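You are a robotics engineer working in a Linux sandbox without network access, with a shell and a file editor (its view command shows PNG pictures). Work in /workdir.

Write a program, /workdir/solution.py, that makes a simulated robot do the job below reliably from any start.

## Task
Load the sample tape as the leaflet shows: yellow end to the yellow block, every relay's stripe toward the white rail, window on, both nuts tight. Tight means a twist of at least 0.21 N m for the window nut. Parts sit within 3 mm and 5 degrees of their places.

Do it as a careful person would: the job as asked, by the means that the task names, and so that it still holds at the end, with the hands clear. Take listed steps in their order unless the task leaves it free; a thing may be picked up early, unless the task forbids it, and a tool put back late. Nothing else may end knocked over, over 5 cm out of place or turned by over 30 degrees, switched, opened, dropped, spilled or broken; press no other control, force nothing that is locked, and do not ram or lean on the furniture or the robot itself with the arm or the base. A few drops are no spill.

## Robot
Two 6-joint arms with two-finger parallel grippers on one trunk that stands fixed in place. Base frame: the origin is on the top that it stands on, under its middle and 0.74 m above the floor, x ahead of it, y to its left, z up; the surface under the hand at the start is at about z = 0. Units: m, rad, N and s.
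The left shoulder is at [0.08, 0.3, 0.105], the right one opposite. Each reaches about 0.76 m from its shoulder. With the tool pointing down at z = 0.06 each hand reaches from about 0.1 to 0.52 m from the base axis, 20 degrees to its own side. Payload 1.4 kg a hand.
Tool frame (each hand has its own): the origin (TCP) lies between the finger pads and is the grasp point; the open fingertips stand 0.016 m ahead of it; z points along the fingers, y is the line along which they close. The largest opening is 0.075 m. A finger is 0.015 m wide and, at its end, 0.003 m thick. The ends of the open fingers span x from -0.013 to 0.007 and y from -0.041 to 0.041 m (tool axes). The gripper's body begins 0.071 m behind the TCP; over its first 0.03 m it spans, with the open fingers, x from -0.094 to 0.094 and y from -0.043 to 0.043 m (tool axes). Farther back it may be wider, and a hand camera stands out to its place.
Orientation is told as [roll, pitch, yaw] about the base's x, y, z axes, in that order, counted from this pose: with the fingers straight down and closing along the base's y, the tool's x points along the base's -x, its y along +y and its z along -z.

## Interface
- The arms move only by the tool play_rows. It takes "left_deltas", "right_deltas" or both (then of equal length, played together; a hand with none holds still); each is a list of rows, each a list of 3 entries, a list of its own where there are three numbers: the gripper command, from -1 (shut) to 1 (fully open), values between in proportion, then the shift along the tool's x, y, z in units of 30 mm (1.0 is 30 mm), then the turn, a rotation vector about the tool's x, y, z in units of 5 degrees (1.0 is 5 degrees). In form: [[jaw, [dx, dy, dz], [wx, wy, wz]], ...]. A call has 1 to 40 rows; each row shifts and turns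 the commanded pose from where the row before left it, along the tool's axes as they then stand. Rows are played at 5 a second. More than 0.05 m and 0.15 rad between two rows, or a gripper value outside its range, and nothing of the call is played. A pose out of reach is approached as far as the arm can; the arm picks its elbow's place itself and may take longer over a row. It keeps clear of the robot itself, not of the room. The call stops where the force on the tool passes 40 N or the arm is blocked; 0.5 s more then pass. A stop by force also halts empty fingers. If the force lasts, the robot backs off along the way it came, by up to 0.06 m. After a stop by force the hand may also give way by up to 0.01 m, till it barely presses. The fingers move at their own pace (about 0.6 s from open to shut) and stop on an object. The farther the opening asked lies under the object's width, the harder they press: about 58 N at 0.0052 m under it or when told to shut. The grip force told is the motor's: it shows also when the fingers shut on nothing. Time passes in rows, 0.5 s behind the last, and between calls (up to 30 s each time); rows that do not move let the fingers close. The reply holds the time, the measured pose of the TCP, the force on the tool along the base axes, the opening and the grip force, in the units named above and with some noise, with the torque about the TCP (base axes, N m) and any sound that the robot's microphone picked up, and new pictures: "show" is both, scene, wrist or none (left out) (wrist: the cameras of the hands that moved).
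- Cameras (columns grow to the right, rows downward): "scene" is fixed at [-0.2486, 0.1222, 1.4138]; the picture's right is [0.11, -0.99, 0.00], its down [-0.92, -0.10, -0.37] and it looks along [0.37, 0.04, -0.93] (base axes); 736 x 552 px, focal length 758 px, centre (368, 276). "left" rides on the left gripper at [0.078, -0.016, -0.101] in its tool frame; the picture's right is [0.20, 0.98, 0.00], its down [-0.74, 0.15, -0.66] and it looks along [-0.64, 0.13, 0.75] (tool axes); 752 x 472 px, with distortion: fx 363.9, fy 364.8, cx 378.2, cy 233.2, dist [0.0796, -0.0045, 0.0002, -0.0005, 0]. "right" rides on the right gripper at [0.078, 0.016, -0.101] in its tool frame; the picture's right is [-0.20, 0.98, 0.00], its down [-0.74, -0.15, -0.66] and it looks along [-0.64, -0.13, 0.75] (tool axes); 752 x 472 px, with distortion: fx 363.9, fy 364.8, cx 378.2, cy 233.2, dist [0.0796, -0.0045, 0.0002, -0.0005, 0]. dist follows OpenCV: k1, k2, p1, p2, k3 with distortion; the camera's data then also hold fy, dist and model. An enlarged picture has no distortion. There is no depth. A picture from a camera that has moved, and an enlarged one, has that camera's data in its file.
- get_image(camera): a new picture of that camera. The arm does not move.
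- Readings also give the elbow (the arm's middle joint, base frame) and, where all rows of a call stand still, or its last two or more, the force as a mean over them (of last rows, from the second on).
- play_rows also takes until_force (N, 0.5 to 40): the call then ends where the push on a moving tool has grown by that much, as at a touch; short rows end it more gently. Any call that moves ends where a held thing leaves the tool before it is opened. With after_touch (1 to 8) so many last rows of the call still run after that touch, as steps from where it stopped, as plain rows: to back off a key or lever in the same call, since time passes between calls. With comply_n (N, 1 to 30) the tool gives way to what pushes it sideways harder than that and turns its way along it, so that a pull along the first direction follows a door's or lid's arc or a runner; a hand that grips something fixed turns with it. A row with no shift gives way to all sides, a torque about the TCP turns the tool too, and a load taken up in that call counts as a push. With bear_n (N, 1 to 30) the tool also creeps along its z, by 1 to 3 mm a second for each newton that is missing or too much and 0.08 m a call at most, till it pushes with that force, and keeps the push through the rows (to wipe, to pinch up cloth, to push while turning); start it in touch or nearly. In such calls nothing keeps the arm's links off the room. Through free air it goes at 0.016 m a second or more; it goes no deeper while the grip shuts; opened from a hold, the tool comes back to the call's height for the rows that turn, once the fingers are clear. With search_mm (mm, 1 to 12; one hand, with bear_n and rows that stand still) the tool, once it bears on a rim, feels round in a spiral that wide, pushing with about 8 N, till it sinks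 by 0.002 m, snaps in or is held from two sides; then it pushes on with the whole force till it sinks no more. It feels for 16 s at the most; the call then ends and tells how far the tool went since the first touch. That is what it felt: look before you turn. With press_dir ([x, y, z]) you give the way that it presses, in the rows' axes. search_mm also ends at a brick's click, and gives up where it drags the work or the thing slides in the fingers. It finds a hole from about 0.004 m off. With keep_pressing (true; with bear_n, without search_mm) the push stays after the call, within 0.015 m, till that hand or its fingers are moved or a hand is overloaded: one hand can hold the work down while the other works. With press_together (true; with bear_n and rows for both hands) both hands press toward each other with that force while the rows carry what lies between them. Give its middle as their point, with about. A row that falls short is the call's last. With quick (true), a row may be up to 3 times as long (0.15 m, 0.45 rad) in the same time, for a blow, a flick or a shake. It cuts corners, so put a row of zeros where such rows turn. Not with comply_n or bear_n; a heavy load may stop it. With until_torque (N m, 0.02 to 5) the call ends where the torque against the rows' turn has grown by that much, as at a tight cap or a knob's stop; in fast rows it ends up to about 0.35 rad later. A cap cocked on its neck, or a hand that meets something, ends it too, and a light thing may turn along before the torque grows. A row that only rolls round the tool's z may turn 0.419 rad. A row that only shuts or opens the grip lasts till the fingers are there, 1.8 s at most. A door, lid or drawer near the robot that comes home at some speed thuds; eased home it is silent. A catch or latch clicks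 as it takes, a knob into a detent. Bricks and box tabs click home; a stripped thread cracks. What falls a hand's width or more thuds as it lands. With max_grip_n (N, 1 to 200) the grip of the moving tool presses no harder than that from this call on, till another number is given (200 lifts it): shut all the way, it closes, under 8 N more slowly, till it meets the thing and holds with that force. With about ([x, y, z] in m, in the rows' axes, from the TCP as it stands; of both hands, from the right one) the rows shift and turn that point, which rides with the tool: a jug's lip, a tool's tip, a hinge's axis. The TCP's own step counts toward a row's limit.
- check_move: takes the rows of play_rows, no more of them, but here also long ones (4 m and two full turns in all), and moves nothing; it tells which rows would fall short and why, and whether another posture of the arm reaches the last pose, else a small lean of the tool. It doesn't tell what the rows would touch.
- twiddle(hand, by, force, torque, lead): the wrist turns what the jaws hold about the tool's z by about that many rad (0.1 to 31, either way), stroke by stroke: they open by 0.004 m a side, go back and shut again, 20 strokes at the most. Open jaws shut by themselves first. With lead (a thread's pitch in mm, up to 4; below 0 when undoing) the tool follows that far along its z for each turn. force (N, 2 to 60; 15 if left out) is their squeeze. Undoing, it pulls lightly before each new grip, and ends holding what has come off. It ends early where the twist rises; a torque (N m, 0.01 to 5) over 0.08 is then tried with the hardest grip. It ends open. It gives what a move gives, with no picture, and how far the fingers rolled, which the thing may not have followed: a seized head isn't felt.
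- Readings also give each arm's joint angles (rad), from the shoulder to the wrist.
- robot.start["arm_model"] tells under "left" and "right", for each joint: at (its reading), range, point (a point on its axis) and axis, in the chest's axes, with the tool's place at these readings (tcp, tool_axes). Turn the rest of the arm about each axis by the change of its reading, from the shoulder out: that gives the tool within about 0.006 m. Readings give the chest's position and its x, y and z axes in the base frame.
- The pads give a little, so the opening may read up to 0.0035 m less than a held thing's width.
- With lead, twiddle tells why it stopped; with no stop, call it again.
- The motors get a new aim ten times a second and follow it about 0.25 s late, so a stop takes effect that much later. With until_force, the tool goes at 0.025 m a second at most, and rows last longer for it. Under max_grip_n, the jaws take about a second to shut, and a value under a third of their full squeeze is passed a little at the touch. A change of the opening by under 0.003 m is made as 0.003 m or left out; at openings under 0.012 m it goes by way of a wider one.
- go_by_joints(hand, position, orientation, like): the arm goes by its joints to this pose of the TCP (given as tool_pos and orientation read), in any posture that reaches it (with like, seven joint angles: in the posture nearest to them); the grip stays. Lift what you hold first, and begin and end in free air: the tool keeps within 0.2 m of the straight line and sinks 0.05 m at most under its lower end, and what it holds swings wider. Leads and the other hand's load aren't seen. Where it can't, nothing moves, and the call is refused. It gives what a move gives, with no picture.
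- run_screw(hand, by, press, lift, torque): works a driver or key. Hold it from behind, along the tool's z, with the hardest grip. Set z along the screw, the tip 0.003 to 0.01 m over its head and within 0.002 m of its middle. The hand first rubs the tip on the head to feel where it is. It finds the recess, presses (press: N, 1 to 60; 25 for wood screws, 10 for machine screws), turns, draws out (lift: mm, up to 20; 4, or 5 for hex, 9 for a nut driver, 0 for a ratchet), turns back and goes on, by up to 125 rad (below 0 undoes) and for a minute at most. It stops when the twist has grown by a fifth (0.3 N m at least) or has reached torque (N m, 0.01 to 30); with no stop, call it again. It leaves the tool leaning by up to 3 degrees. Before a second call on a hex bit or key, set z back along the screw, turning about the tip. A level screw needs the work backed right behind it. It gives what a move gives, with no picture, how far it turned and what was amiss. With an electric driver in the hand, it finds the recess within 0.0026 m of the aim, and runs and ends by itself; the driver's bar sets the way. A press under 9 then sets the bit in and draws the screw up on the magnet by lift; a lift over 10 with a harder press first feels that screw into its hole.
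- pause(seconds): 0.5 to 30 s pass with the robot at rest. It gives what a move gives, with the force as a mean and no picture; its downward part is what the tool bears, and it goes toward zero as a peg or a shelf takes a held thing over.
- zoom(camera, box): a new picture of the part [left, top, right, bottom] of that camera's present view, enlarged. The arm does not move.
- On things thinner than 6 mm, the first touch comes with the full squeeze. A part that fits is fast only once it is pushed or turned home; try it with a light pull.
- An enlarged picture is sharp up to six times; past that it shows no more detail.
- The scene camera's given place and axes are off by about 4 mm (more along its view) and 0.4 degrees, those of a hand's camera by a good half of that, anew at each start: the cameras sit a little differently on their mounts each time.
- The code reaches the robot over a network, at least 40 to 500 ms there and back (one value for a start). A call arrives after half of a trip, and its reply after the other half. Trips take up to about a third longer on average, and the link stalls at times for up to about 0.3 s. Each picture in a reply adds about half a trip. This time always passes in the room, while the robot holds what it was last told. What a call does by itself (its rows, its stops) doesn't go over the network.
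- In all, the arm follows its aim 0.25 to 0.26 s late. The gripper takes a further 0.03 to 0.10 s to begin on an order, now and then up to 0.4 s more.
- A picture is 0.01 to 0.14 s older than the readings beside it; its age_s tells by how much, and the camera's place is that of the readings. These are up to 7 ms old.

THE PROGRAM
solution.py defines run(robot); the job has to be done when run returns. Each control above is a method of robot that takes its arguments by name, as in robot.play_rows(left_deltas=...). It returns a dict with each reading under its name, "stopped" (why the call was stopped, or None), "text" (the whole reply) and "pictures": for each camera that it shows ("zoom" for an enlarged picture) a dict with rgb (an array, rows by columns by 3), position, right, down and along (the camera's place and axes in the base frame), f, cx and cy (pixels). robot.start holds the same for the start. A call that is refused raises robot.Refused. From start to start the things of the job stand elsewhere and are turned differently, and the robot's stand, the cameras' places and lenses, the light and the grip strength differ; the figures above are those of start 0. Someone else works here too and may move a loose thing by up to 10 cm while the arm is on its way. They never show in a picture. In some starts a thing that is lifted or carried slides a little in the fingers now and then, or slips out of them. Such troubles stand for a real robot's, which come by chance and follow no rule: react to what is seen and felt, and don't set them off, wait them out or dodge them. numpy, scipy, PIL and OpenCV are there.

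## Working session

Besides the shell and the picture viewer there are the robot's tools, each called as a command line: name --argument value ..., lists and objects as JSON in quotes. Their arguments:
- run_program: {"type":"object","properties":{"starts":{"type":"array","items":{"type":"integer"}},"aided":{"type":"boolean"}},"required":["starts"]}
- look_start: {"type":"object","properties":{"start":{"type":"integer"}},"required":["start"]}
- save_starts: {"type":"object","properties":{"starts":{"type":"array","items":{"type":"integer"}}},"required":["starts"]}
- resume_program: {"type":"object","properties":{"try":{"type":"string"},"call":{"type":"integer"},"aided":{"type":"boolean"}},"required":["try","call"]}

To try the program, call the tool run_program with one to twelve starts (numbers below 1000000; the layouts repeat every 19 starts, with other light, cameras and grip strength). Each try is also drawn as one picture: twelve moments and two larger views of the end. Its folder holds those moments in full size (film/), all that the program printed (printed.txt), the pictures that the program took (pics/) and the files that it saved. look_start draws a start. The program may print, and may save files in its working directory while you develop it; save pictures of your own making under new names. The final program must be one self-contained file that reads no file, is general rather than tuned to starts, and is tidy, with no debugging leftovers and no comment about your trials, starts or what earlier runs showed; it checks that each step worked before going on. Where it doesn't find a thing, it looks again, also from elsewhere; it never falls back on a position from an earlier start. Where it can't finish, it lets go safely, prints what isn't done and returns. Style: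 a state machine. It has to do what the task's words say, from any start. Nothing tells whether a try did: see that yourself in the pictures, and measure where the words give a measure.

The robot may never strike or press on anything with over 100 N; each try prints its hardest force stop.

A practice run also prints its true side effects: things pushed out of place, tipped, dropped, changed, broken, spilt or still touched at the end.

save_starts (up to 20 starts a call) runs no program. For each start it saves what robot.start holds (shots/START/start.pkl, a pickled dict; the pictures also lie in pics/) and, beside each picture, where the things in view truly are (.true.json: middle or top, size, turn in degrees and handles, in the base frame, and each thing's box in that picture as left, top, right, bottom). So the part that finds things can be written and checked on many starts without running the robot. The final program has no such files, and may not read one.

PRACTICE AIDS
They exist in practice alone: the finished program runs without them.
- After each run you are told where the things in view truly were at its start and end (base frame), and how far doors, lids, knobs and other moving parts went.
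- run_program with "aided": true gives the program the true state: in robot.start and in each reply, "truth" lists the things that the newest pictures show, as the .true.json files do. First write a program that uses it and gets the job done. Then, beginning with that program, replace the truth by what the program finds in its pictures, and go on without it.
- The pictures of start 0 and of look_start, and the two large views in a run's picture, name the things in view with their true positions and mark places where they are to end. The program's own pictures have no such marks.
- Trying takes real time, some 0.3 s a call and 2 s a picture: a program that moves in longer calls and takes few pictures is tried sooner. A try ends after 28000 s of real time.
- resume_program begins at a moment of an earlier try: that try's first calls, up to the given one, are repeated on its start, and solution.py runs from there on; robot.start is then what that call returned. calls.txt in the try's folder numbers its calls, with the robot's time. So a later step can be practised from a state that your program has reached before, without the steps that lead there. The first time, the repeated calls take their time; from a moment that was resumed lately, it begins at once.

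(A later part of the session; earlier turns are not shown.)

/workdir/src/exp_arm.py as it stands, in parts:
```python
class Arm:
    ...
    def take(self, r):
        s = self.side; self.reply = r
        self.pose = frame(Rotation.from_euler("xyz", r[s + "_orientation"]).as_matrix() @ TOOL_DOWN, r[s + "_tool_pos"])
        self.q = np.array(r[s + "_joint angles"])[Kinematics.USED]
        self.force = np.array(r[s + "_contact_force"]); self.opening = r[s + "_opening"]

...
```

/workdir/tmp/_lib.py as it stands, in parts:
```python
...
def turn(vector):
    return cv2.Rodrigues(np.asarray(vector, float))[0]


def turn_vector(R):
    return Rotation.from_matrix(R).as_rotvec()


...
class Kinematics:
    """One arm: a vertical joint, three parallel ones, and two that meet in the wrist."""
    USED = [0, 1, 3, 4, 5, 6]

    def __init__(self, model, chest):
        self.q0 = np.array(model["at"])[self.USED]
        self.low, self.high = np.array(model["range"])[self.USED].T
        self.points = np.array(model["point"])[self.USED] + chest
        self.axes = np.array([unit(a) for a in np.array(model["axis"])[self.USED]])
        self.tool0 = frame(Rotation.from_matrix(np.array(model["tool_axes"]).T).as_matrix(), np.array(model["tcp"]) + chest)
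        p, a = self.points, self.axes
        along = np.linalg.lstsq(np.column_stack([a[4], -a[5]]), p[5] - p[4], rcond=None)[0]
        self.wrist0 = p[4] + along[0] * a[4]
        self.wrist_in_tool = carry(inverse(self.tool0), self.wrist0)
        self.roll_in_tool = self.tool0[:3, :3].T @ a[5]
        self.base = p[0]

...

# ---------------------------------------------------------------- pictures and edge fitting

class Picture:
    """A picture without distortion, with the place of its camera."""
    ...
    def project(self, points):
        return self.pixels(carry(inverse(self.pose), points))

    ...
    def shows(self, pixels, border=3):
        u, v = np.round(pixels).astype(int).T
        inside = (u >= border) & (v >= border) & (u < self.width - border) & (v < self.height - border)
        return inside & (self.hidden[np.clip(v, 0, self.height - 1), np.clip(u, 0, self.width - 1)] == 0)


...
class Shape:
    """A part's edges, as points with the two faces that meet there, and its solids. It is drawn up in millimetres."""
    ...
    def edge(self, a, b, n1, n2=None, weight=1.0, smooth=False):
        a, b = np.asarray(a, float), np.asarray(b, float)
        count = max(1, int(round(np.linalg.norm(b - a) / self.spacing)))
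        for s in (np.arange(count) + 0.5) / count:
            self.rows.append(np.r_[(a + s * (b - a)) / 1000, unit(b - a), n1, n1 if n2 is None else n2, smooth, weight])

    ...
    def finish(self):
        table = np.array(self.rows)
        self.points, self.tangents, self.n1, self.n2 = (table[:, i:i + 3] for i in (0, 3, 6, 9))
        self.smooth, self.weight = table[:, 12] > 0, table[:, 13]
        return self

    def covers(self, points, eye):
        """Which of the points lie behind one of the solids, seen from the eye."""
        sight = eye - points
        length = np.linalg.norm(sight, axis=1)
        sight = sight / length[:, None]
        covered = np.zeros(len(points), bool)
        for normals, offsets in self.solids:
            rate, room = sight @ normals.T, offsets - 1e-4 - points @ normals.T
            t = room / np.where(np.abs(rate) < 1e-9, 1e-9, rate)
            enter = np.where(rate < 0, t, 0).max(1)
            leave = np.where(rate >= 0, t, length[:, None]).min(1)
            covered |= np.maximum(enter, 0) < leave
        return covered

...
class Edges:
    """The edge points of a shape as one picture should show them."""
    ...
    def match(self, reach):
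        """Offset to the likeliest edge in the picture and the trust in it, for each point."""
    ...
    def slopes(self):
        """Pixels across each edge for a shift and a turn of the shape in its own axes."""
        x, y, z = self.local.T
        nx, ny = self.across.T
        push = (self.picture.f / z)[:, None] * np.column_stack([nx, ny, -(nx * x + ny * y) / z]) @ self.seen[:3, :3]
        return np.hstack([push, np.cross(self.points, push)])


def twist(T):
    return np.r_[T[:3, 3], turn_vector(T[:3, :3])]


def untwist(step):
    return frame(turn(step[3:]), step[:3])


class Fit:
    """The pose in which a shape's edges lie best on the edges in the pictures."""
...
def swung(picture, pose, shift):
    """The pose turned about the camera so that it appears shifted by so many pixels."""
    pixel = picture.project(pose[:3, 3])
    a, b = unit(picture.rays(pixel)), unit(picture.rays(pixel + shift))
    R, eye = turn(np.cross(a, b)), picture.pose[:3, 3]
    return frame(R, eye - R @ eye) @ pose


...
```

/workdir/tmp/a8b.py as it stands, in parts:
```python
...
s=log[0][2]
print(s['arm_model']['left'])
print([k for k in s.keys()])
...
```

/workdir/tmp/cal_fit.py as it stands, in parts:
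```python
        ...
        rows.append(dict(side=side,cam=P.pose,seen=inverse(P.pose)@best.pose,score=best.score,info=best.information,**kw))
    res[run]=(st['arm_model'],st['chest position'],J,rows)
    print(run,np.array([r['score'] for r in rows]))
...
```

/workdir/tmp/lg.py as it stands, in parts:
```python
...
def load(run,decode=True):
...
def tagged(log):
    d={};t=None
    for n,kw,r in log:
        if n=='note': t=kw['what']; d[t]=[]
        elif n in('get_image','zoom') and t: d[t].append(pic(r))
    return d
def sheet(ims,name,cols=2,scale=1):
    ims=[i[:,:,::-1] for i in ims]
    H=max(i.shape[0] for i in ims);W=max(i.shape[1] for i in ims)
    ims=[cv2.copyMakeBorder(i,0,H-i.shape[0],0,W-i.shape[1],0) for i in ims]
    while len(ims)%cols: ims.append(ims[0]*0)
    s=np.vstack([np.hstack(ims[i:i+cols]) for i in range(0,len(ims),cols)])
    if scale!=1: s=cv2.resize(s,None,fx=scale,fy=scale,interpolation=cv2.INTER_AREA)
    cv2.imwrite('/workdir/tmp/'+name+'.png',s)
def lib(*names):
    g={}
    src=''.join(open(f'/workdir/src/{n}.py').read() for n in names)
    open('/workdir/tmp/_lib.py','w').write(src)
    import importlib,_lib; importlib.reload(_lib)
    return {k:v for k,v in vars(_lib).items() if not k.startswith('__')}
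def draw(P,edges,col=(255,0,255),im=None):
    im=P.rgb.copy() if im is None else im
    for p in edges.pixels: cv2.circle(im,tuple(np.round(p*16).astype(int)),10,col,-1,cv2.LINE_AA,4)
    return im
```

View /workdir/tmp/a.png

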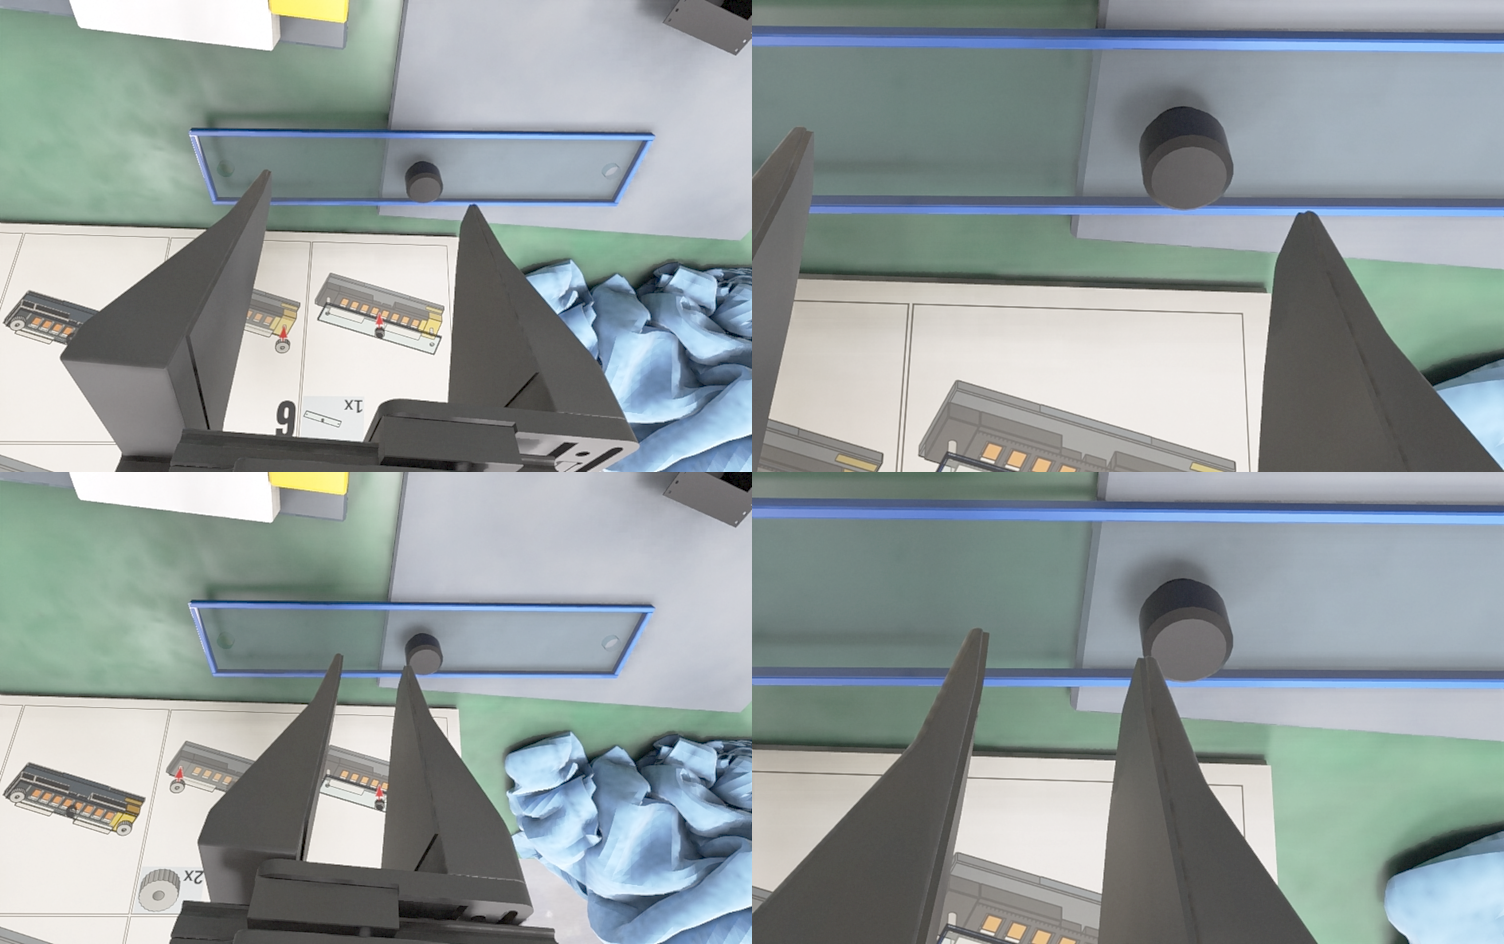

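```bash
cd /workdir && mkdir -p old && cp src/kin.py old/kin_scalar.py && cat > src/kin.py <<'E'
import cv2
import numpy as np
from scipy.spatial.transform import Rotation

# ---------------------------------------------------------------- geometry
# Poses are 4 x 4 matrices. The helpers also take stacks of vectors and of poses.

EX, EY, EZ = np.eye(3)
MM, DEG = 0.001, np.pi / 180
TOOL_DOWN = np.diag([-1.0, 1.0, -1.0])


def length(v):
    return np.linalg.norm(v, axis=-1)


def unit(v):
    return np.asarray(v, float) / np.maximum(length(v), 1e-12)[..., None]


def dot(a, b):
    return (a * b).sum(-1)


def wrap(angle):
    return (angle + np.pi) % (2 * np.pi) - np.pi


def around(angle):
    return np.stack([np.cos(angle), np.sin(angle), 0.0 * angle], -1)


def angle_about(axis, a, b):
    return np.arctan2(dot(axis, np.cross(a, b)), dot(a, b) - dot(a, axis) * dot(b, axis))


def frame(R=np.eye(3), p=(0, 0, 0)):
    p = np.asarray(p, float)
    T = np.zeros(np.broadcast_shapes(R.shape[:-2], p.shape[:-1]) + (4, 4))
    T[..., :3, :3], T[..., :3, 3], T[..., 3, 3] = R, p, 1
    return T


def shift(p):
    return frame(p=p)


def spin(axis, angle, point=(0, 0, 0)):
    """A turn about an axis through a point."""
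    vector = np.asarray(angle, float)[..., None] * axis
    R = Rotation.from_rotvec(vector.reshape(-1, 3)).as_matrix().reshape(vector.shape + (3,))
    return frame(R, point - rotate(R, point))


def rotate(T, vectors):
    R, vectors = T[..., :3, :3], np.asarray(vectors, float)
    return vectors @ R.T if R.ndim == 2 else np.einsum("...ij,...j->...i", R, vectors)


def carry(T, points):
    return rotate(T, points) + T[..., :3, 3]


def inverse(T):
    R = np.swapaxes(T[..., :3, :3], -1, -2)
    return frame(R, -rotate(R, T[..., :3, 3]))


def twist(T):
    return np.r_[T[:3, 3], Rotation.from_matrix(T[:3, :3]).as_rotvec()]


def untwist(step):
    return frame(cv2.Rodrigues(np.array(step[3:], float))[0], step[:3])


def between(A, B, share):
    return A @ untwist(share * twist(inverse(A) @ B))


def apart(A, B):
    """Distance and angle between two poses."""
    step = twist(inverse(A) @ B)
    return length(step[:3]), length(step[3:])


def lean(T):
    """The angle between a pose's z axis and the vertical."""
    return np.arccos(np.clip(T[..., 2, 2], -1, 1))


def heading(T):
    return np.arctan2(T[..., 1, 0], T[..., 0, 0])


class Kinematics:
    """One arm: a vertical joint, three parallel ones, and two that meet in the wrist."""
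    USED = [0, 1, 3, 4, 5, 6]

    def __init__(self, model, chest):
        self.q0 = np.array(model["at"])[self.USED]
        self.low, self.high = np.array(model["range"])[self.USED].T
        self.points = np.array(model["point"])[self.USED] + chest
        self.axes = unit(np.array(model["axis"])[self.USED])
        self.tool0 = frame(Rotation.from_matrix(np.array(model["tool_axes"]).T).as_matrix(), model["tcp"] + chest)
        p, a = self.points, self.axes
        along = np.linalg.lstsq(np.column_stack([a[4], -a[5]]), p[5] - p[4], rcond=None)[0]
        self.wrist0 = p[4] + along[0] * a[4]
        self.base = p[0] * [1, 1, 0]

    def links(self, q):
        links = [np.eye(4)]
        for k in range(6):
            links.append(links[-1] @ spin(self.axes[k], q[..., k] - self.q0[k], self.points[k]))
        return links[1:]

    def tool(self, q):
        return self.links(q)[-1] @ self.tool0

    def joints(self, T):
        """Joint angles for a tool pose, without regard to their ranges. Too far away, the elbow is straight."""
        p, a, n = self.points, self.axes, self.axes[1]
        moved = T @ inverse(self.tool0)
        d1 = angle_about(a[0], self.wrist0 - p[0], carry(moved, self.wrist0) - p[0])
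        d1 = wrap(self.q0[0] + d1) - self.q0[0]
        moved = spin(a[0], -d1, p[0]) @ moved
        roll = rotate(moved, a[5])
        pitch = angle_about(n, a[4], np.sign(a[4] @ np.cross(n, a[5])) * np.cross(n, roll))
        pitched = spin(n, pitch)
        reach = carry(moved, self.wrist0) - rotate(pitched, self.wrist0 - p[3]) - p[1]
        upper, fore = p[2] - p[1], p[3] - p[2]
        l1, l2, l3 = (length(np.cross(n, v)) for v in (upper, fore, reach))
        bend = angle_about(n, upper, fore)
        d3 = np.sign(bend) * np.arccos(np.clip((l3 * l3 - l1 * l1 - l2 * l2) / (2 * l1 * l2), -1, 1)) - bend
        d2 = angle_about(n, upper + rotate(spin(n, d3), fore), reach)
        d5 = angle_about(a[4], a[5], rotate(inverse(pitched), roll))
        d6 = angle_about(a[5], a[4], rotate(inverse(pitched @ spin(a[4], d5)) @ moved, a[4]))
        return self.q0 + np.stack([d1, d2, d3, wrap(pitch - d2 - d3), d5, d6], -1)

    def margin(self, q):
        """How far the joint that is nearest to an end of its range is from it."""
        return np.minimum(q - self.low, self.high - q).min(-1)
E
python - <<'E'
import re
s=open('/workdir/src/vis.py').read()
s=s.replace('''def twist(T):
    return np.r_[T[:3, 3], turn_vector(T[:3, :3])]


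def untwist(step):
    return frame(turn(step[3:]), step[:3])


''','')
s=s.replace('''    R, eye = turn(np.cross(a, b)), picture.pose[:3, 3]
    return frame(R, eye - R @ eye) @ pose''','''    return spin(np.cross(a, b), 1.0, picture.pose[:3, 3]) @ pose''')
s=s.replace("length = np.linalg.norm(sight, axis=1)\n        sight = sight / length[:, None]","distance = length(sight)\n        sight = unit(sight)").replace("t, length[:, None])","t, distance[:, None])")
open('/workdir/src/vis.py','w').write(s)
E
cd tmp && cat > fing.py <<'E'
from lg import *
globals().update(lib('kin','vis','parts'))
import time
np.set_printoptions(precision=2,suppress=True,linewidth=170)
st=[pickle.load(open(f'/workdir/shots/{i}/start.pkl','rb')) for i in range(19)]
k=Kinematics(st[0]['arm_model']['left'],np.array(st[0]['chest position']))
rng=np.random.default_rng(0); q=k.low+(k.high-k.low)*rng.uniform(.05,.95,(20000,6))
t=time.time(); T=k.tool(q); q2=k.joints(T); print(time.time()-t, (np.abs(q2-q).max(1)<1e-2).mean(), np.abs(k.tool(q2)-T).max())
t=time.time(); [k.joints(T[i]) for i in range(100)]; print((time.time()-t)/100); t=time.time(); [k.tool(q[i]) for i in range(100)]; print((time.time()-t)/100)
def read(r,s): return frame(Rotation.from_euler("xyz", r[s + "_orientation"]).as_matrix() @ TOOL_DOWN, r[s + "_tool_pos"])
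items=[]
for s in st:
    for side in('left','right'):
        P=Picture(s['pictures'][side]); items.append((P,read(s,side),s[side+'_opening'],side))
print([ (inverse(T)@P.pose)[:3,3]*1000 for P,T,o,s in items[:8]],[o for P,T,o,s in items[:8]],[P.f for P,T,o,s in items[:8]])
TS=[0,6,14,22,30,40,52,62]
def build(p,gap=75):
    s=Shape(1.5); h=gap/2+p['h']; z=p['z']
    for side in(-1,1):
        outer=[(p['xr'],side*(h+p[f'th{t}']),z-t) for t in TS]
        back=[(p[f'xl{t}'],side*h,z-t) for t in TS[:5]]
        for a,b in zip(outer,outer[1:]): s.edge(a,b,EX,side*EY)
        for a,b in zip(back,back[1:]): s.edge(a,b,-side*EY,unit(-EX+.7*EZ))
        s.edge((p['xr']-1,side*h,z),(p['xl0']+1,side*h,z),-side*EY,EZ,2)
        s.edge((p['xr'],side*h,z-0.5),(p['xr'],side*(h+2.6),z-.5),EX,EZ,6)
    return s.finish()
p=dict(h=0,z=16,xr=7,**{f'th{t}':(3+.16*t if t<=30 else 7.8+.45*(t-30)) for t in TS},**{f'xl{t}':-(6+.72*t) for t in TS[:5]})
import _lib
poses=[T for P,T,o,s in items]; W0=np.diag(1/np.r_[[.0025]*3,[.004]*3]**2)
keys=[k for k in p if k not in('h',)]
for reach in (14,10,8,6,4,3,3,2,2):
    counts=[]
    def rec(x): c=round(x); counts.append(c); return c
    _lib.round=rec; S=build(p)
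    def rebuild(q):
        it=iter(counts); _lib.round=lambda x: next(it); return build(q)
    dS={k:rebuild(dict(p,**{k:p[k]+0.01})) for k in keys}; del _lib.round
    n=len(keys); N=n+6*len(items); A=[];bb=[];W=[]; H0=np.zeros((N,N)); g0=np.zeros(N); H0[:n,:n]=np.eye(n)*.5
    for i,(P,T0,o,side) in enumerate(items):
        e=Edges(P,S,poses[i]); off,tr=e.match(reach); J=e.slopes()
        M=np.zeros((len(off),N)); M[:,n+6*i:n+6*i+6]=J
        for j,k in enumerate(keys): M[:,j]=(J[:,:3]*(dS[k].points[e.index]-e.points)/0.01).sum(1)
        A.append(M);bb.append(off);W.append(tr*e.weight)
        c=carry(inverse(T0),P.pose[:3,3]); Ad=np.eye(6); Ad[:3,3:]=-np.cross(np.eye(3),c)
        Wp=Ad.T@W0@Ad; sl=slice(n+6*i,n+6*i+6); H0[sl,sl]=Wp; g0[sl]=-Wp@twist(inverse(T0)@poses[i])
    A=np.vstack(A);bb=np.concatenate(bb);W=np.concatenate(W); x=np.zeros(N)
    for _ in range(4):
        w=W/(1+((bb-A@x)/(0.35*reach))**2)**2/(0.1*reach**2+.5)
        x=np.linalg.solve(A.T@(A*w[:,None])+H0,A.T@(w*bb)+g0)
    if reach<12:
        for j,k in enumerate(keys): p[k]+=x[j]
    poses=[T@untwist(x[n+6*i:n+6*i+6]) for i,T in enumerate(poses)]
print({k:round(float(v),2) for k,v in p.items()}, 'rms',round(np.sqrt((w*(bb-A@x)**2).sum()/w.sum()),3))
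E=np.array([twist(inverse(T0)@T) for (P,T0,o,s),T in zip(items,poses)])*np.r_[[1000]*3,[57.3]*3]
print(E[0::2].mean(0),E[0::2].std(0),E[1::2].mean(0),E[1::2].std(0))
S=build(p)
sheet([cv2.resize(draw(items[i][0],Edges(items[i][0],S,poses[i]))[120:420,130:620],None,fx=1.5,fy=1.5) for i in (0,1,8,13)],'a')
E
python fing.py
```

```text
0.05890393257141113 0.8039 0.004986772813295848
0.00033950090408325196
8.083343505859375e-05
[array([  78.28,  -15.99, -100.07]), array([  79.17,   15.51, -101.46]), array([  78.26,  -16.27, -100.26]), array([  79.24,   15.48, -101.36]), array([  78.19,  -16.42, -100.27]), array([  77.62,   16.99, -101.47]), array([  77.47,  -16.48, -100.2 ]), array([  77.31,   17.49, -101.48])] [0.0751, 0.0751, 0.075, 0.075, 0.0751, 0.0751, 0.075, 0.075] [363.9, 363.9, 363.9, 363.9, 363.9, 363.9, 363.9, 363.9]
{'h': 0.0, 'z': 14.49, 'xr': 6.28, 'th0': 2.37, 'th6': 3.56, 'th14': 5.01, 'th22': 6.31, 'th30': 8.43, 'th40': 12.77, 'th52': 17.78, 'th62': 22.01, 'xl0': -4.75, 'xl6': -10.32, 'xl14': -17.4, 'xl22': -22.81, 'xl30': -28.74} rms 0.174
[-0.04 -0.66  0.37  0.02 -0.02  0.03] [2.01 1.06 1.79 0.14 0.08 0.08] [-0.07 -0.42 -0.42 -0.06 -0.03 -0.01] [1.68 1.54 2.23 0.11 0.1  0.1 ]
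```

View /workdir/tmp/a.png

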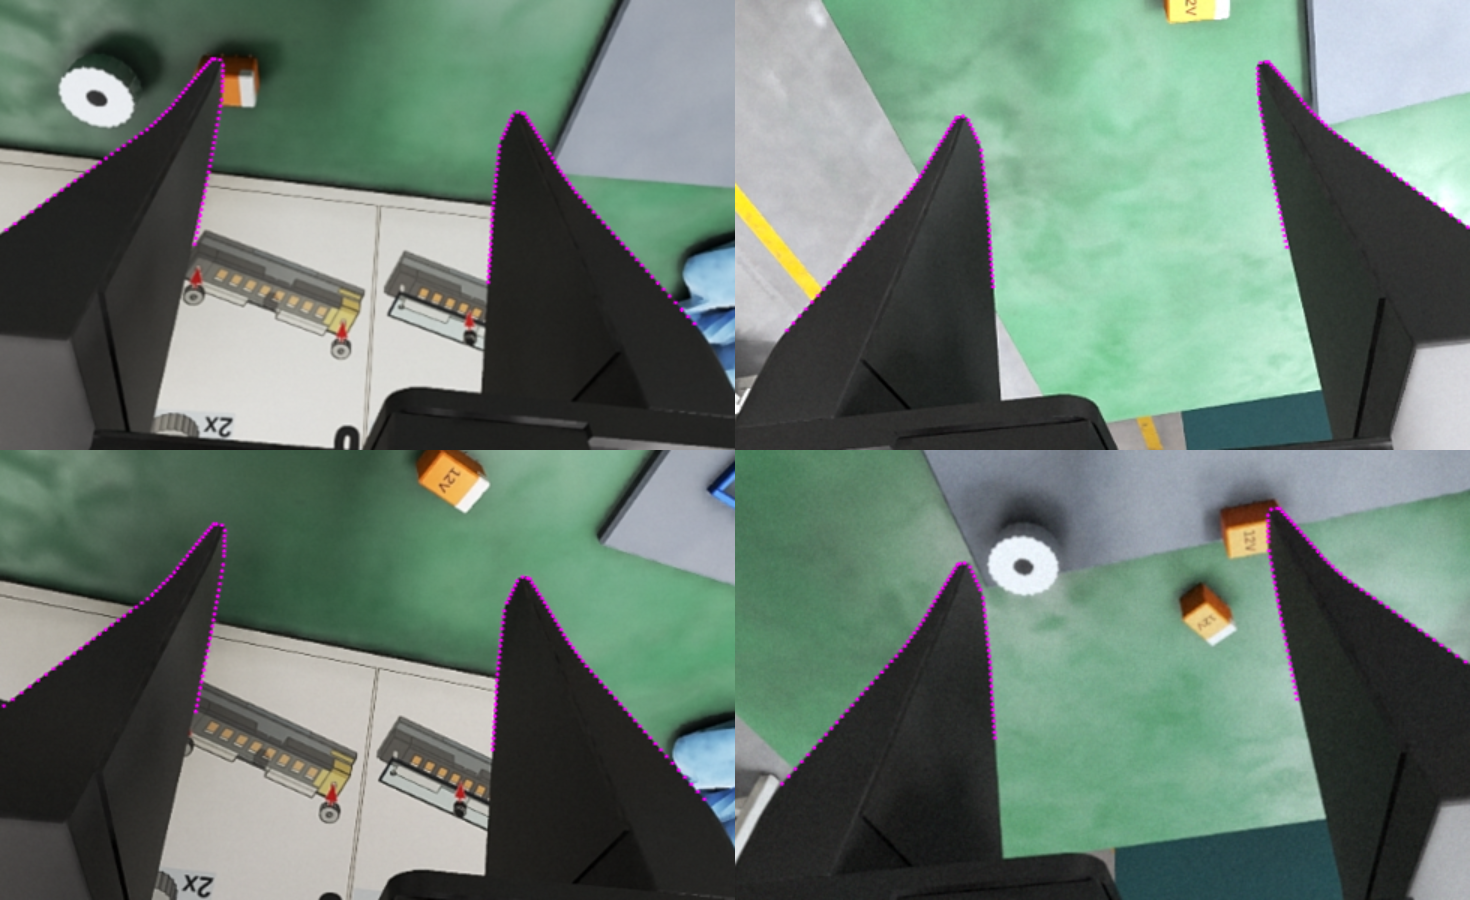

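```bash
cd /workdir
cat > src/hand.py <<'E'


# ---------------------------------------------------------------- the hand

# Sections of a finger in the tool's axes, in mm: z, x of the sloping edge, thickness. Its straight edge faces the camera.
FINGER = np.array([(14.5, -4.8, 2.4), (8.5, -10.3, 3.6), (0.5, -17.4, 5.0), (-7.5, -22.8, 6.3), (-15.5, -28.7, 8.4),
                   (-25.5, -37, 12.8), (-37.5, -49, 17.8), (-47.5, -62, 22.0), (-58, -84, 25), (-68, -94, 25)])
FINGER_FRONT, FULL_OPENING = 6.3, 0.075
PAD = np.array([0.0, 0.0, 0.0105])


def finger_corners(opening):
    """Corners of the sections of both fingers: finger, section, corner, xyz."""
    return MM * np.array([[[(x, side * (opening / MM / 2 + y), z) for x in (back, FINGER_FRONT) for y in (0, thick)]
                           for z, back, thick in FINGER] for side in (-1, 1)])


def finger_shape(opening):
    """The outlines of the fingers that the hand's own camera sees."""
    s = Shape(1.5)
    for side, corners in zip((-1, 1), finger_corners(opening) / MM):
        for k in range(7):
            s.edge(corners[k, 3], corners[k + 1, 3], EX, side * EY)
        for k in range(4):
            s.edge(corners[k, 0], corners[k + 1, 0], -side * EY, unit(0.7 * EZ - EX))
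        s.edge(corners[0, 0] + EX, corners[0, 2] - EX, -side * EY, EZ, 2)
        s.edge(corners[0, 2] - EZ / 2, corners[0, 3] - EZ / 2, EX, EZ, 6)
    return s.finish()


def hide_fingers(picture, opening):
    corners = finger_corners(opening)
    pieces = [finger[k:k + 2] for finger in corners for k in range(len(FINGER) - 1)]
    pieces.append(MM * np.array([(x, y, z) for x in (-94, 12) for y in (-66, 66) for z in (-66, -90)]))
    for piece in pieces:
        pixels = picture.project(carry(picture.tool, piece.reshape(-1, 3)))
        hull = cv2.convexHull(np.clip(pixels, -9000, 9000).astype(np.int32))
        cv2.fillConvexPoly(picture.hidden, hull, 1)
        cv2.polylines(picture.hidden, [hull], True, 1, int(3 + picture.f / 90))


def hand_points(opening):
    """Points on the fingers, the hand, its camera and the wrist, and the room that each should keep."""
    corners = finger_corners(opening)
    corners[:, 0, :, 2] += 1.5 * MM
    fingers = np.concatenate([corners[:, :3].reshape(-1, 3), corners[:, 3:, 1::2].reshape(-1, 3),
                              corners[:, 1:6, 1::2].mean(2).reshape(-1, 3)])
    body = [(x, y, -85) for x in (-90, -40, 10) for y in (-45, 45)]
    body += [(x, y, z) for x in (65, 92) for y in (-28, 28) for z in (-90, -115)]
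    body += [(-44 + x, y, z) for x, y in ((-60, 0), (40, 0), (0, -45), (0, 45)) for z in (-140, -200)]
    points = np.vstack([fingers, MM * np.array(body)])
    return points, np.clip(-0.12 * points[:, 2], 0, 0.012)
E
cd tmp && cat > cov.py <<'E'
from lg import *
globals().update(lib('kin','vis','parts','hand'))
np.set_printoptions(precision=3,suppress=True,linewidth=170)
d=tagged(load(6)); print([(p['f'],p['cx'],p['cy'],p['along']) for p in d['fingleft1']])
s=pickle.load(open(f'/workdir/shots/0/start.pkl','rb'))
def read(r,s): return frame(Rotation.from_euler("xyz", r[s + "_orientation"]).as_matrix() @ TOOL_DOWN, r[s + "_tool_pos"])
X,Y=np.meshgrid(np.arange(-.1,.8,.004),np.arange(.8,-.8,-.004),indexing='ij'); G=np.stack([X,Y,0*X],-1).reshape(-1,3)
ims=[]
for post,j1s in (((-5,50,70,70,80),np.arange(-90,60,28)),((-5,50,70,110,80),np.arange(-90,60,28)),((-10,45,65,75,-80),np.arange(-70,80,28)),((-10,45,65,105,-80),np.arange(-70,80,28))):
    best=np.zeros(len(G)); cnt=np.zeros(len(G))
    for side,sg in(('left',1),('right',-1)):
        k=Kinematics(s['arm_model'][side],np.array(s['chest position'])); P=Picture(s['pictures'][side]); M=inverse(read(s,side))@P.pose
        P.tool=read(s,side); hide_fingers(P,0.075)
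        if side=='left': im0=P.rgb.copy(); im0[P.hidden>0,0]=200
        for j1 in j1s:
            q=np.radians([sg*j1,post[0],post[1],post[2],90+sg*(post[3]-90),sg*post[4]]); T=k.tool(q); P.pose=T@M
            loc=carry(inverse(P.pose),G); ok=(loc[:,2]>.05)&P.shows(P.pixels(loc),10)
            r=length(loc); res=364/r*np.sqrt(P.pose[2,3]/r)/1000*ok
            best=np.maximum(best,res); cnt+=ok
        print(post,'cam',P.pose[:3,3],'tcp',T[:3,3],'along',P.pose[:3,2])
    im=cv2.applyColorMap((np.clip(best,0,1)*255).astype(np.uint8).reshape(X.shape),cv2.COLORMAP_JET)[:,:,::-1].copy()
    im[(cnt<2).reshape(X.shape)]//=2
    cv2.rectangle(im,(int(.12/.004),int(.15/.004)),(int(1.48/.004),int(.75/.004)),(255,255,255)); ims.append(cv2.resize(im[::-1],None,fx=1.8,fy=1.8))
sheet(ims+[im0],'a')
E
python cov.py
```

```text
[(375.7, 377.3, 233.1, array([ 0.625,  0.132, -0.77 ])), (920.5, 320.2, 283.3, array([ 0.625,  0.132, -0.77 ]))]
(-5, 50, 70, 70, 80) cam [0.09  0.049 0.539] tcp [ 0.191 -0.008  0.486] along [ 0.812 -0.413 -0.411]
(-5, 50, 70, 70, 80) cam [ 0.085 -0.538  0.511] tcp [ 0.191 -0.608  0.486] along [ 0.841 -0.514 -0.167]
(-5, 50, 70, 110, 80) cam [0.173 0.02  0.503] tcp [0.295 0.045 0.473] along [ 0.947  0.23  -0.222]
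(-5, 50, 70, 110, 80) cam [ 0.166 -0.565  0.476] tcp [ 0.295 -0.555  0.473] along [0.994 0.107 0.009]
(-10, 45, 65, 75, -80) cam [0.228 0.121 0.535] tcp [0.164 0.012 0.55 ] along [-0.529 -0.837  0.138]
(-10, 45, 65, 75, -80) cam [ 0.236 -0.482  0.565] tcp [ 0.164 -0.588  0.55 ] along [-0.592 -0.798 -0.117]
(-10, 45, 65, 105, -80) cam [0.239 0.19  0.545] tcp [0.237 0.062 0.554] along [-0.056 -0.995  0.084]
(-10, 45, 65, 105, -80) cam [ 0.246 -0.411  0.576] tcp [ 0.237 -0.538  0.554] along [-0.11  -0.978 -0.176]
```

View /workdir/tmp/a.png

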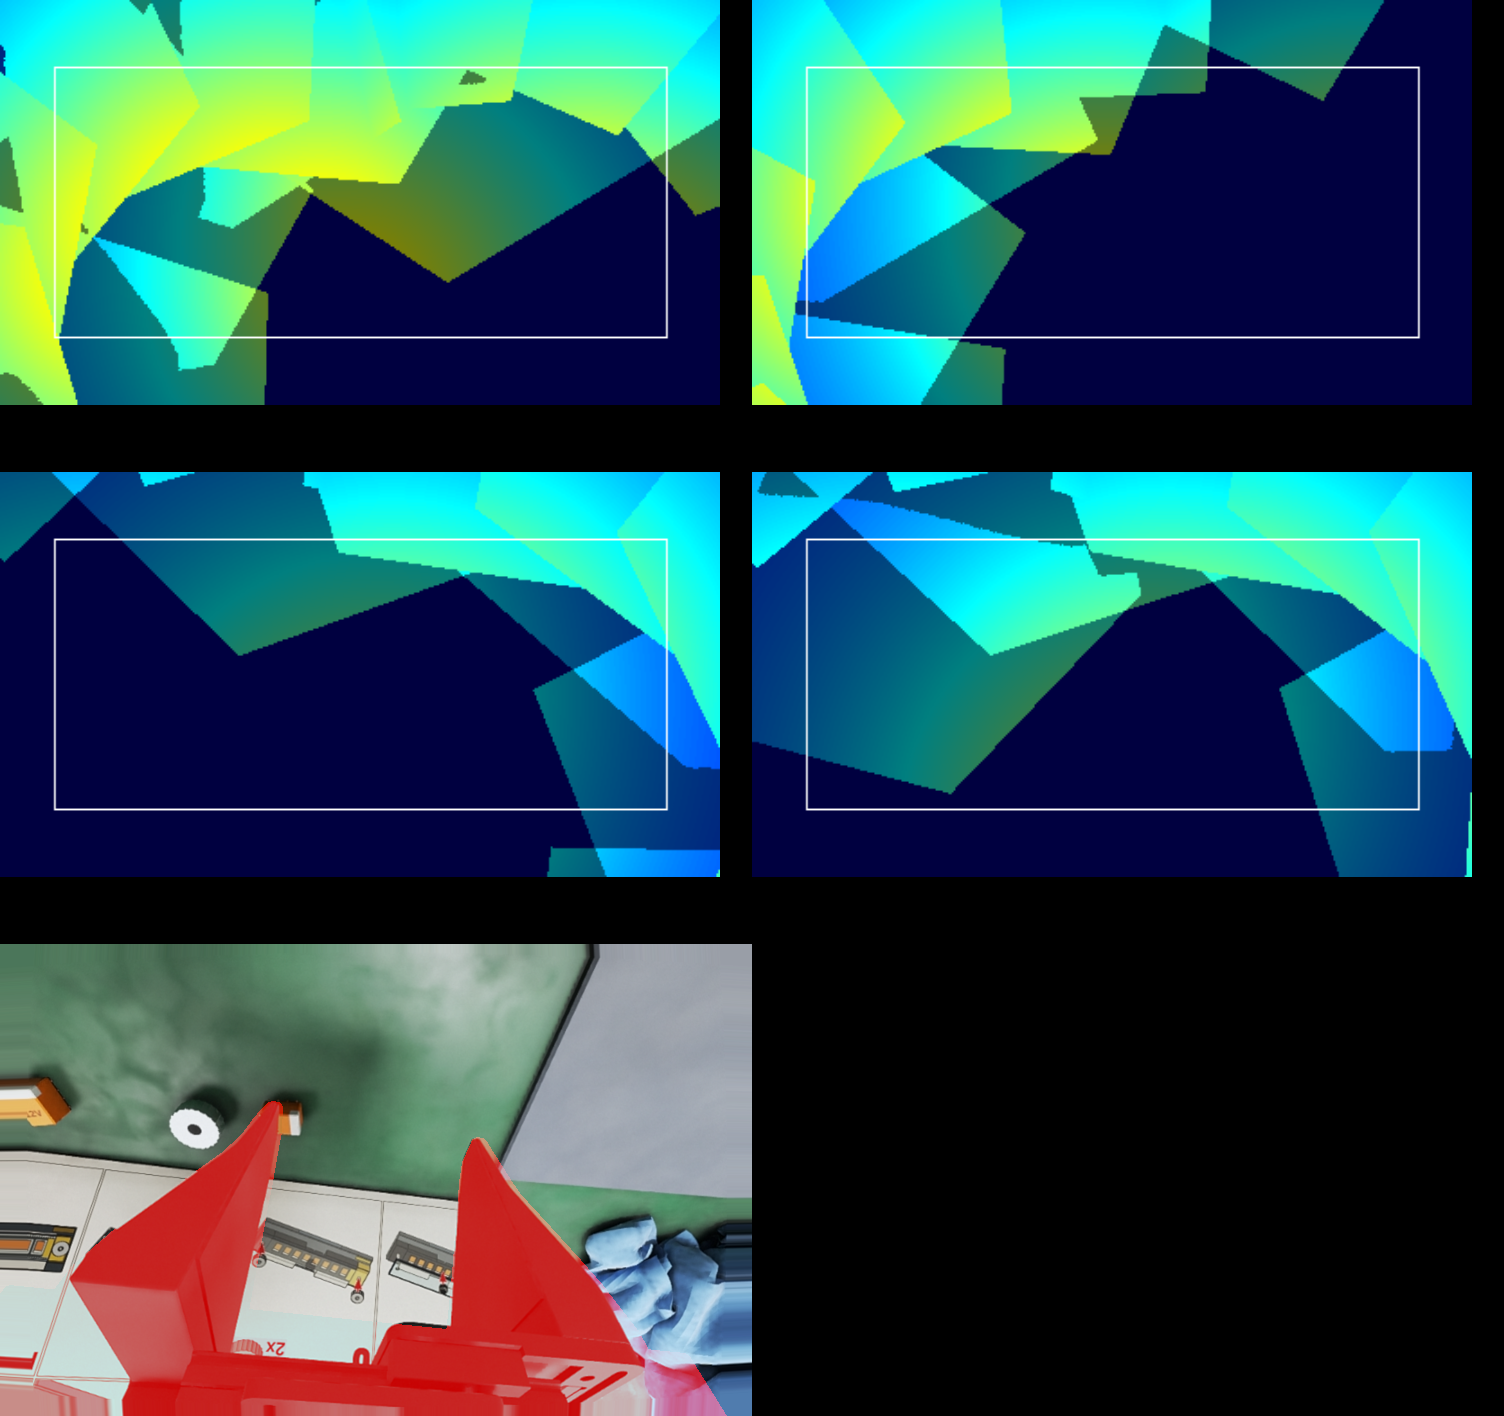

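```bash
cd /workdir/tmp && cat > cov.py <<'E'
from lg import *
globals().update(lib('kin','vis','parts','hand'))
np.set_printoptions(precision=3,suppress=True,linewidth=170)
s=pickle.load(open(f'/workdir/shots/0/start.pkl','rb'))
def read(r,s): return frame(Rotation.from_euler("xyz", r[s + "_orientation"]).as_matrix() @ TOOL_DOWN, r[s + "_tool_pos"])
A={}
for side,sg in(('left',1),('right',-1)):
    k=Kinematics(s['arm_model'][side],np.array(s['chest position'])); P=Picture(s['pictures'][side]); M=inverse(read(s,side))@P.pose
    P.f=376; P.tool=read(s,side); hide_fingers(P,0.075); A[sg]=(k,P,M)
def cover(post,j1s,G,v=False):
    R=[];okk=True
    for sg,(k,P,M) in A.items():
        for j1 in j1s:
            q=np.radians([sg*j1,post[0],post[1],post[2],90+sg*(post[3]-90),sg*post[4]]); T=k.tool(q); P.pose=T@M
            loc=carry(inverse(P.pose),G); ok=(loc[:,2]>.05)&P.shows(P.pixels(loc),20)
            r=length(loc); R.append(376/r*np.sqrt(P.pose[2,3]/r)/1000*ok)
            hp=carry(T,hand_points(.075)[0]); okk&=length(hp[:,:2]).min()>.09 and hp[:,2].min()>.17 and (hp[:,0]-.6*hp[:,2]).max()<.36
        if v: print('cam',P.pose[:3,3],'tcp',T[:3,3],'along',P.pose[:3,2])
    R=np.sort(R,0); return R[-1],R[-2],okk
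X,Y=np.meshgrid(np.arange(.04,.66,.02),np.arange(.68,-.68,-.02),indexing='ij'); G=np.stack([X,Y,0*X],-1).reshape(-1,3)
G=G[(np.hypot(G[:,0]-.06,np.abs(G[:,1])-.3)<.6)&(np.hypot(G[:,0]-.06,np.abs(G[:,1])-.3)>.12)&(length(G)>.07)]
rng=np.random.default_rng(0); res=[]
def f(x):
    if x[2]>82 or abs(x[4])>110 or x[1]<25: return -1
    a,b,ok=cover(x[:5],np.linspace(x[5],x[6],6),G); return (np.minimum(a,.9).mean()+.5*np.minimum(b,.7).mean()-3*(a<.4).mean()) if ok else -1
for trial in range(6):
    x=np.array([0,80,80,rng.uniform(60,120),[-80,80,0][trial%3],-70,50.]); fx=f(x)
    for it in range(250):
        y=x+rng.normal(0,7 if it<150 else 3,7)*(rng.random(7)<.5); fy=f(y)
        if fy>fx: x,fx=y,fy
    res.append((fx,x)); print(round(fx,3),x.round())
res.sort(key=lambda r:-r[0])
X,Y=np.meshgrid(np.arange(-.1,.8,.004),np.arange(.8,-.8,-.004),indexing='ij'); G=np.stack([X,Y,0*X],-1).reshape(-1,3)
ims=[]
for fx,x in res[:4]:
    a,b,ok=cover(x[:5],np.linspace(x[5],x[6],6),G,True)
    im=cv2.applyColorMap((np.clip(a/1.2,0,1)*255).astype(np.uint8).reshape(X.shape),cv2.COLORMAP_JET)[:,:,::-1].copy()
    im[(b==0).reshape(X.shape)]//=2
    cv2.rectangle(im,(int(.12/.004),int(.15/.004)),(int(1.48/.004),int(.75/.004)),(255,255,255)); ims.append(cv2.resize(im[::-1],None,fx=1.5,fy=1.5))
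sheet(ims,'a')
E
python cov.py
```

```text
0.975 [   1.   83.   82.  108. -102.  -54.   66.]
0.969 [ -1.  81.  77.  83. 110. -67.  60.]
0.773 [  5.  83.  82. 113. -26. -61.  73.]
-1 [  0.  80.  80. 111. -80. -70.  50.]
1.061 [-16.  91.  80.  60. 109. -81.  48.]
0.97 [ -8.  96.  81.  75.  42. -69.  61.]
cam [0.134 0.029 0.435] tcp [0.15  0.025 0.308] along [ 0.14   0.006 -0.99 ]
cam [ 0.107 -0.556  0.429] tcp [ 0.15  -0.575  0.308] along [ 0.363 -0.124 -0.924]
cam [0.306 0.087 0.362] tcp [0.277 0.042 0.246] along [-0.263 -0.364 -0.894]
cam [ 0.313 -0.543  0.369] tcp [ 0.277 -0.558  0.245] along [-0.32  -0.108 -0.941]
cam [0.049 0.1   0.307] tcp [0.112 0.059 0.203] along [ 0.529 -0.312 -0.789]
cam [ 0.058 -0.471  0.298] tcp [ 0.112 -0.541  0.203] along [ 0.445 -0.551 -0.706]
cam [ 0.131 -0.059  0.381] tcp [ 0.181 -0.037  0.265] along [ 0.405  0.21  -0.89 ]
cam [ 0.107 -0.64   0.372] tcp [ 0.181 -0.637  0.265] along [ 0.6    0.053 -0.799]
```

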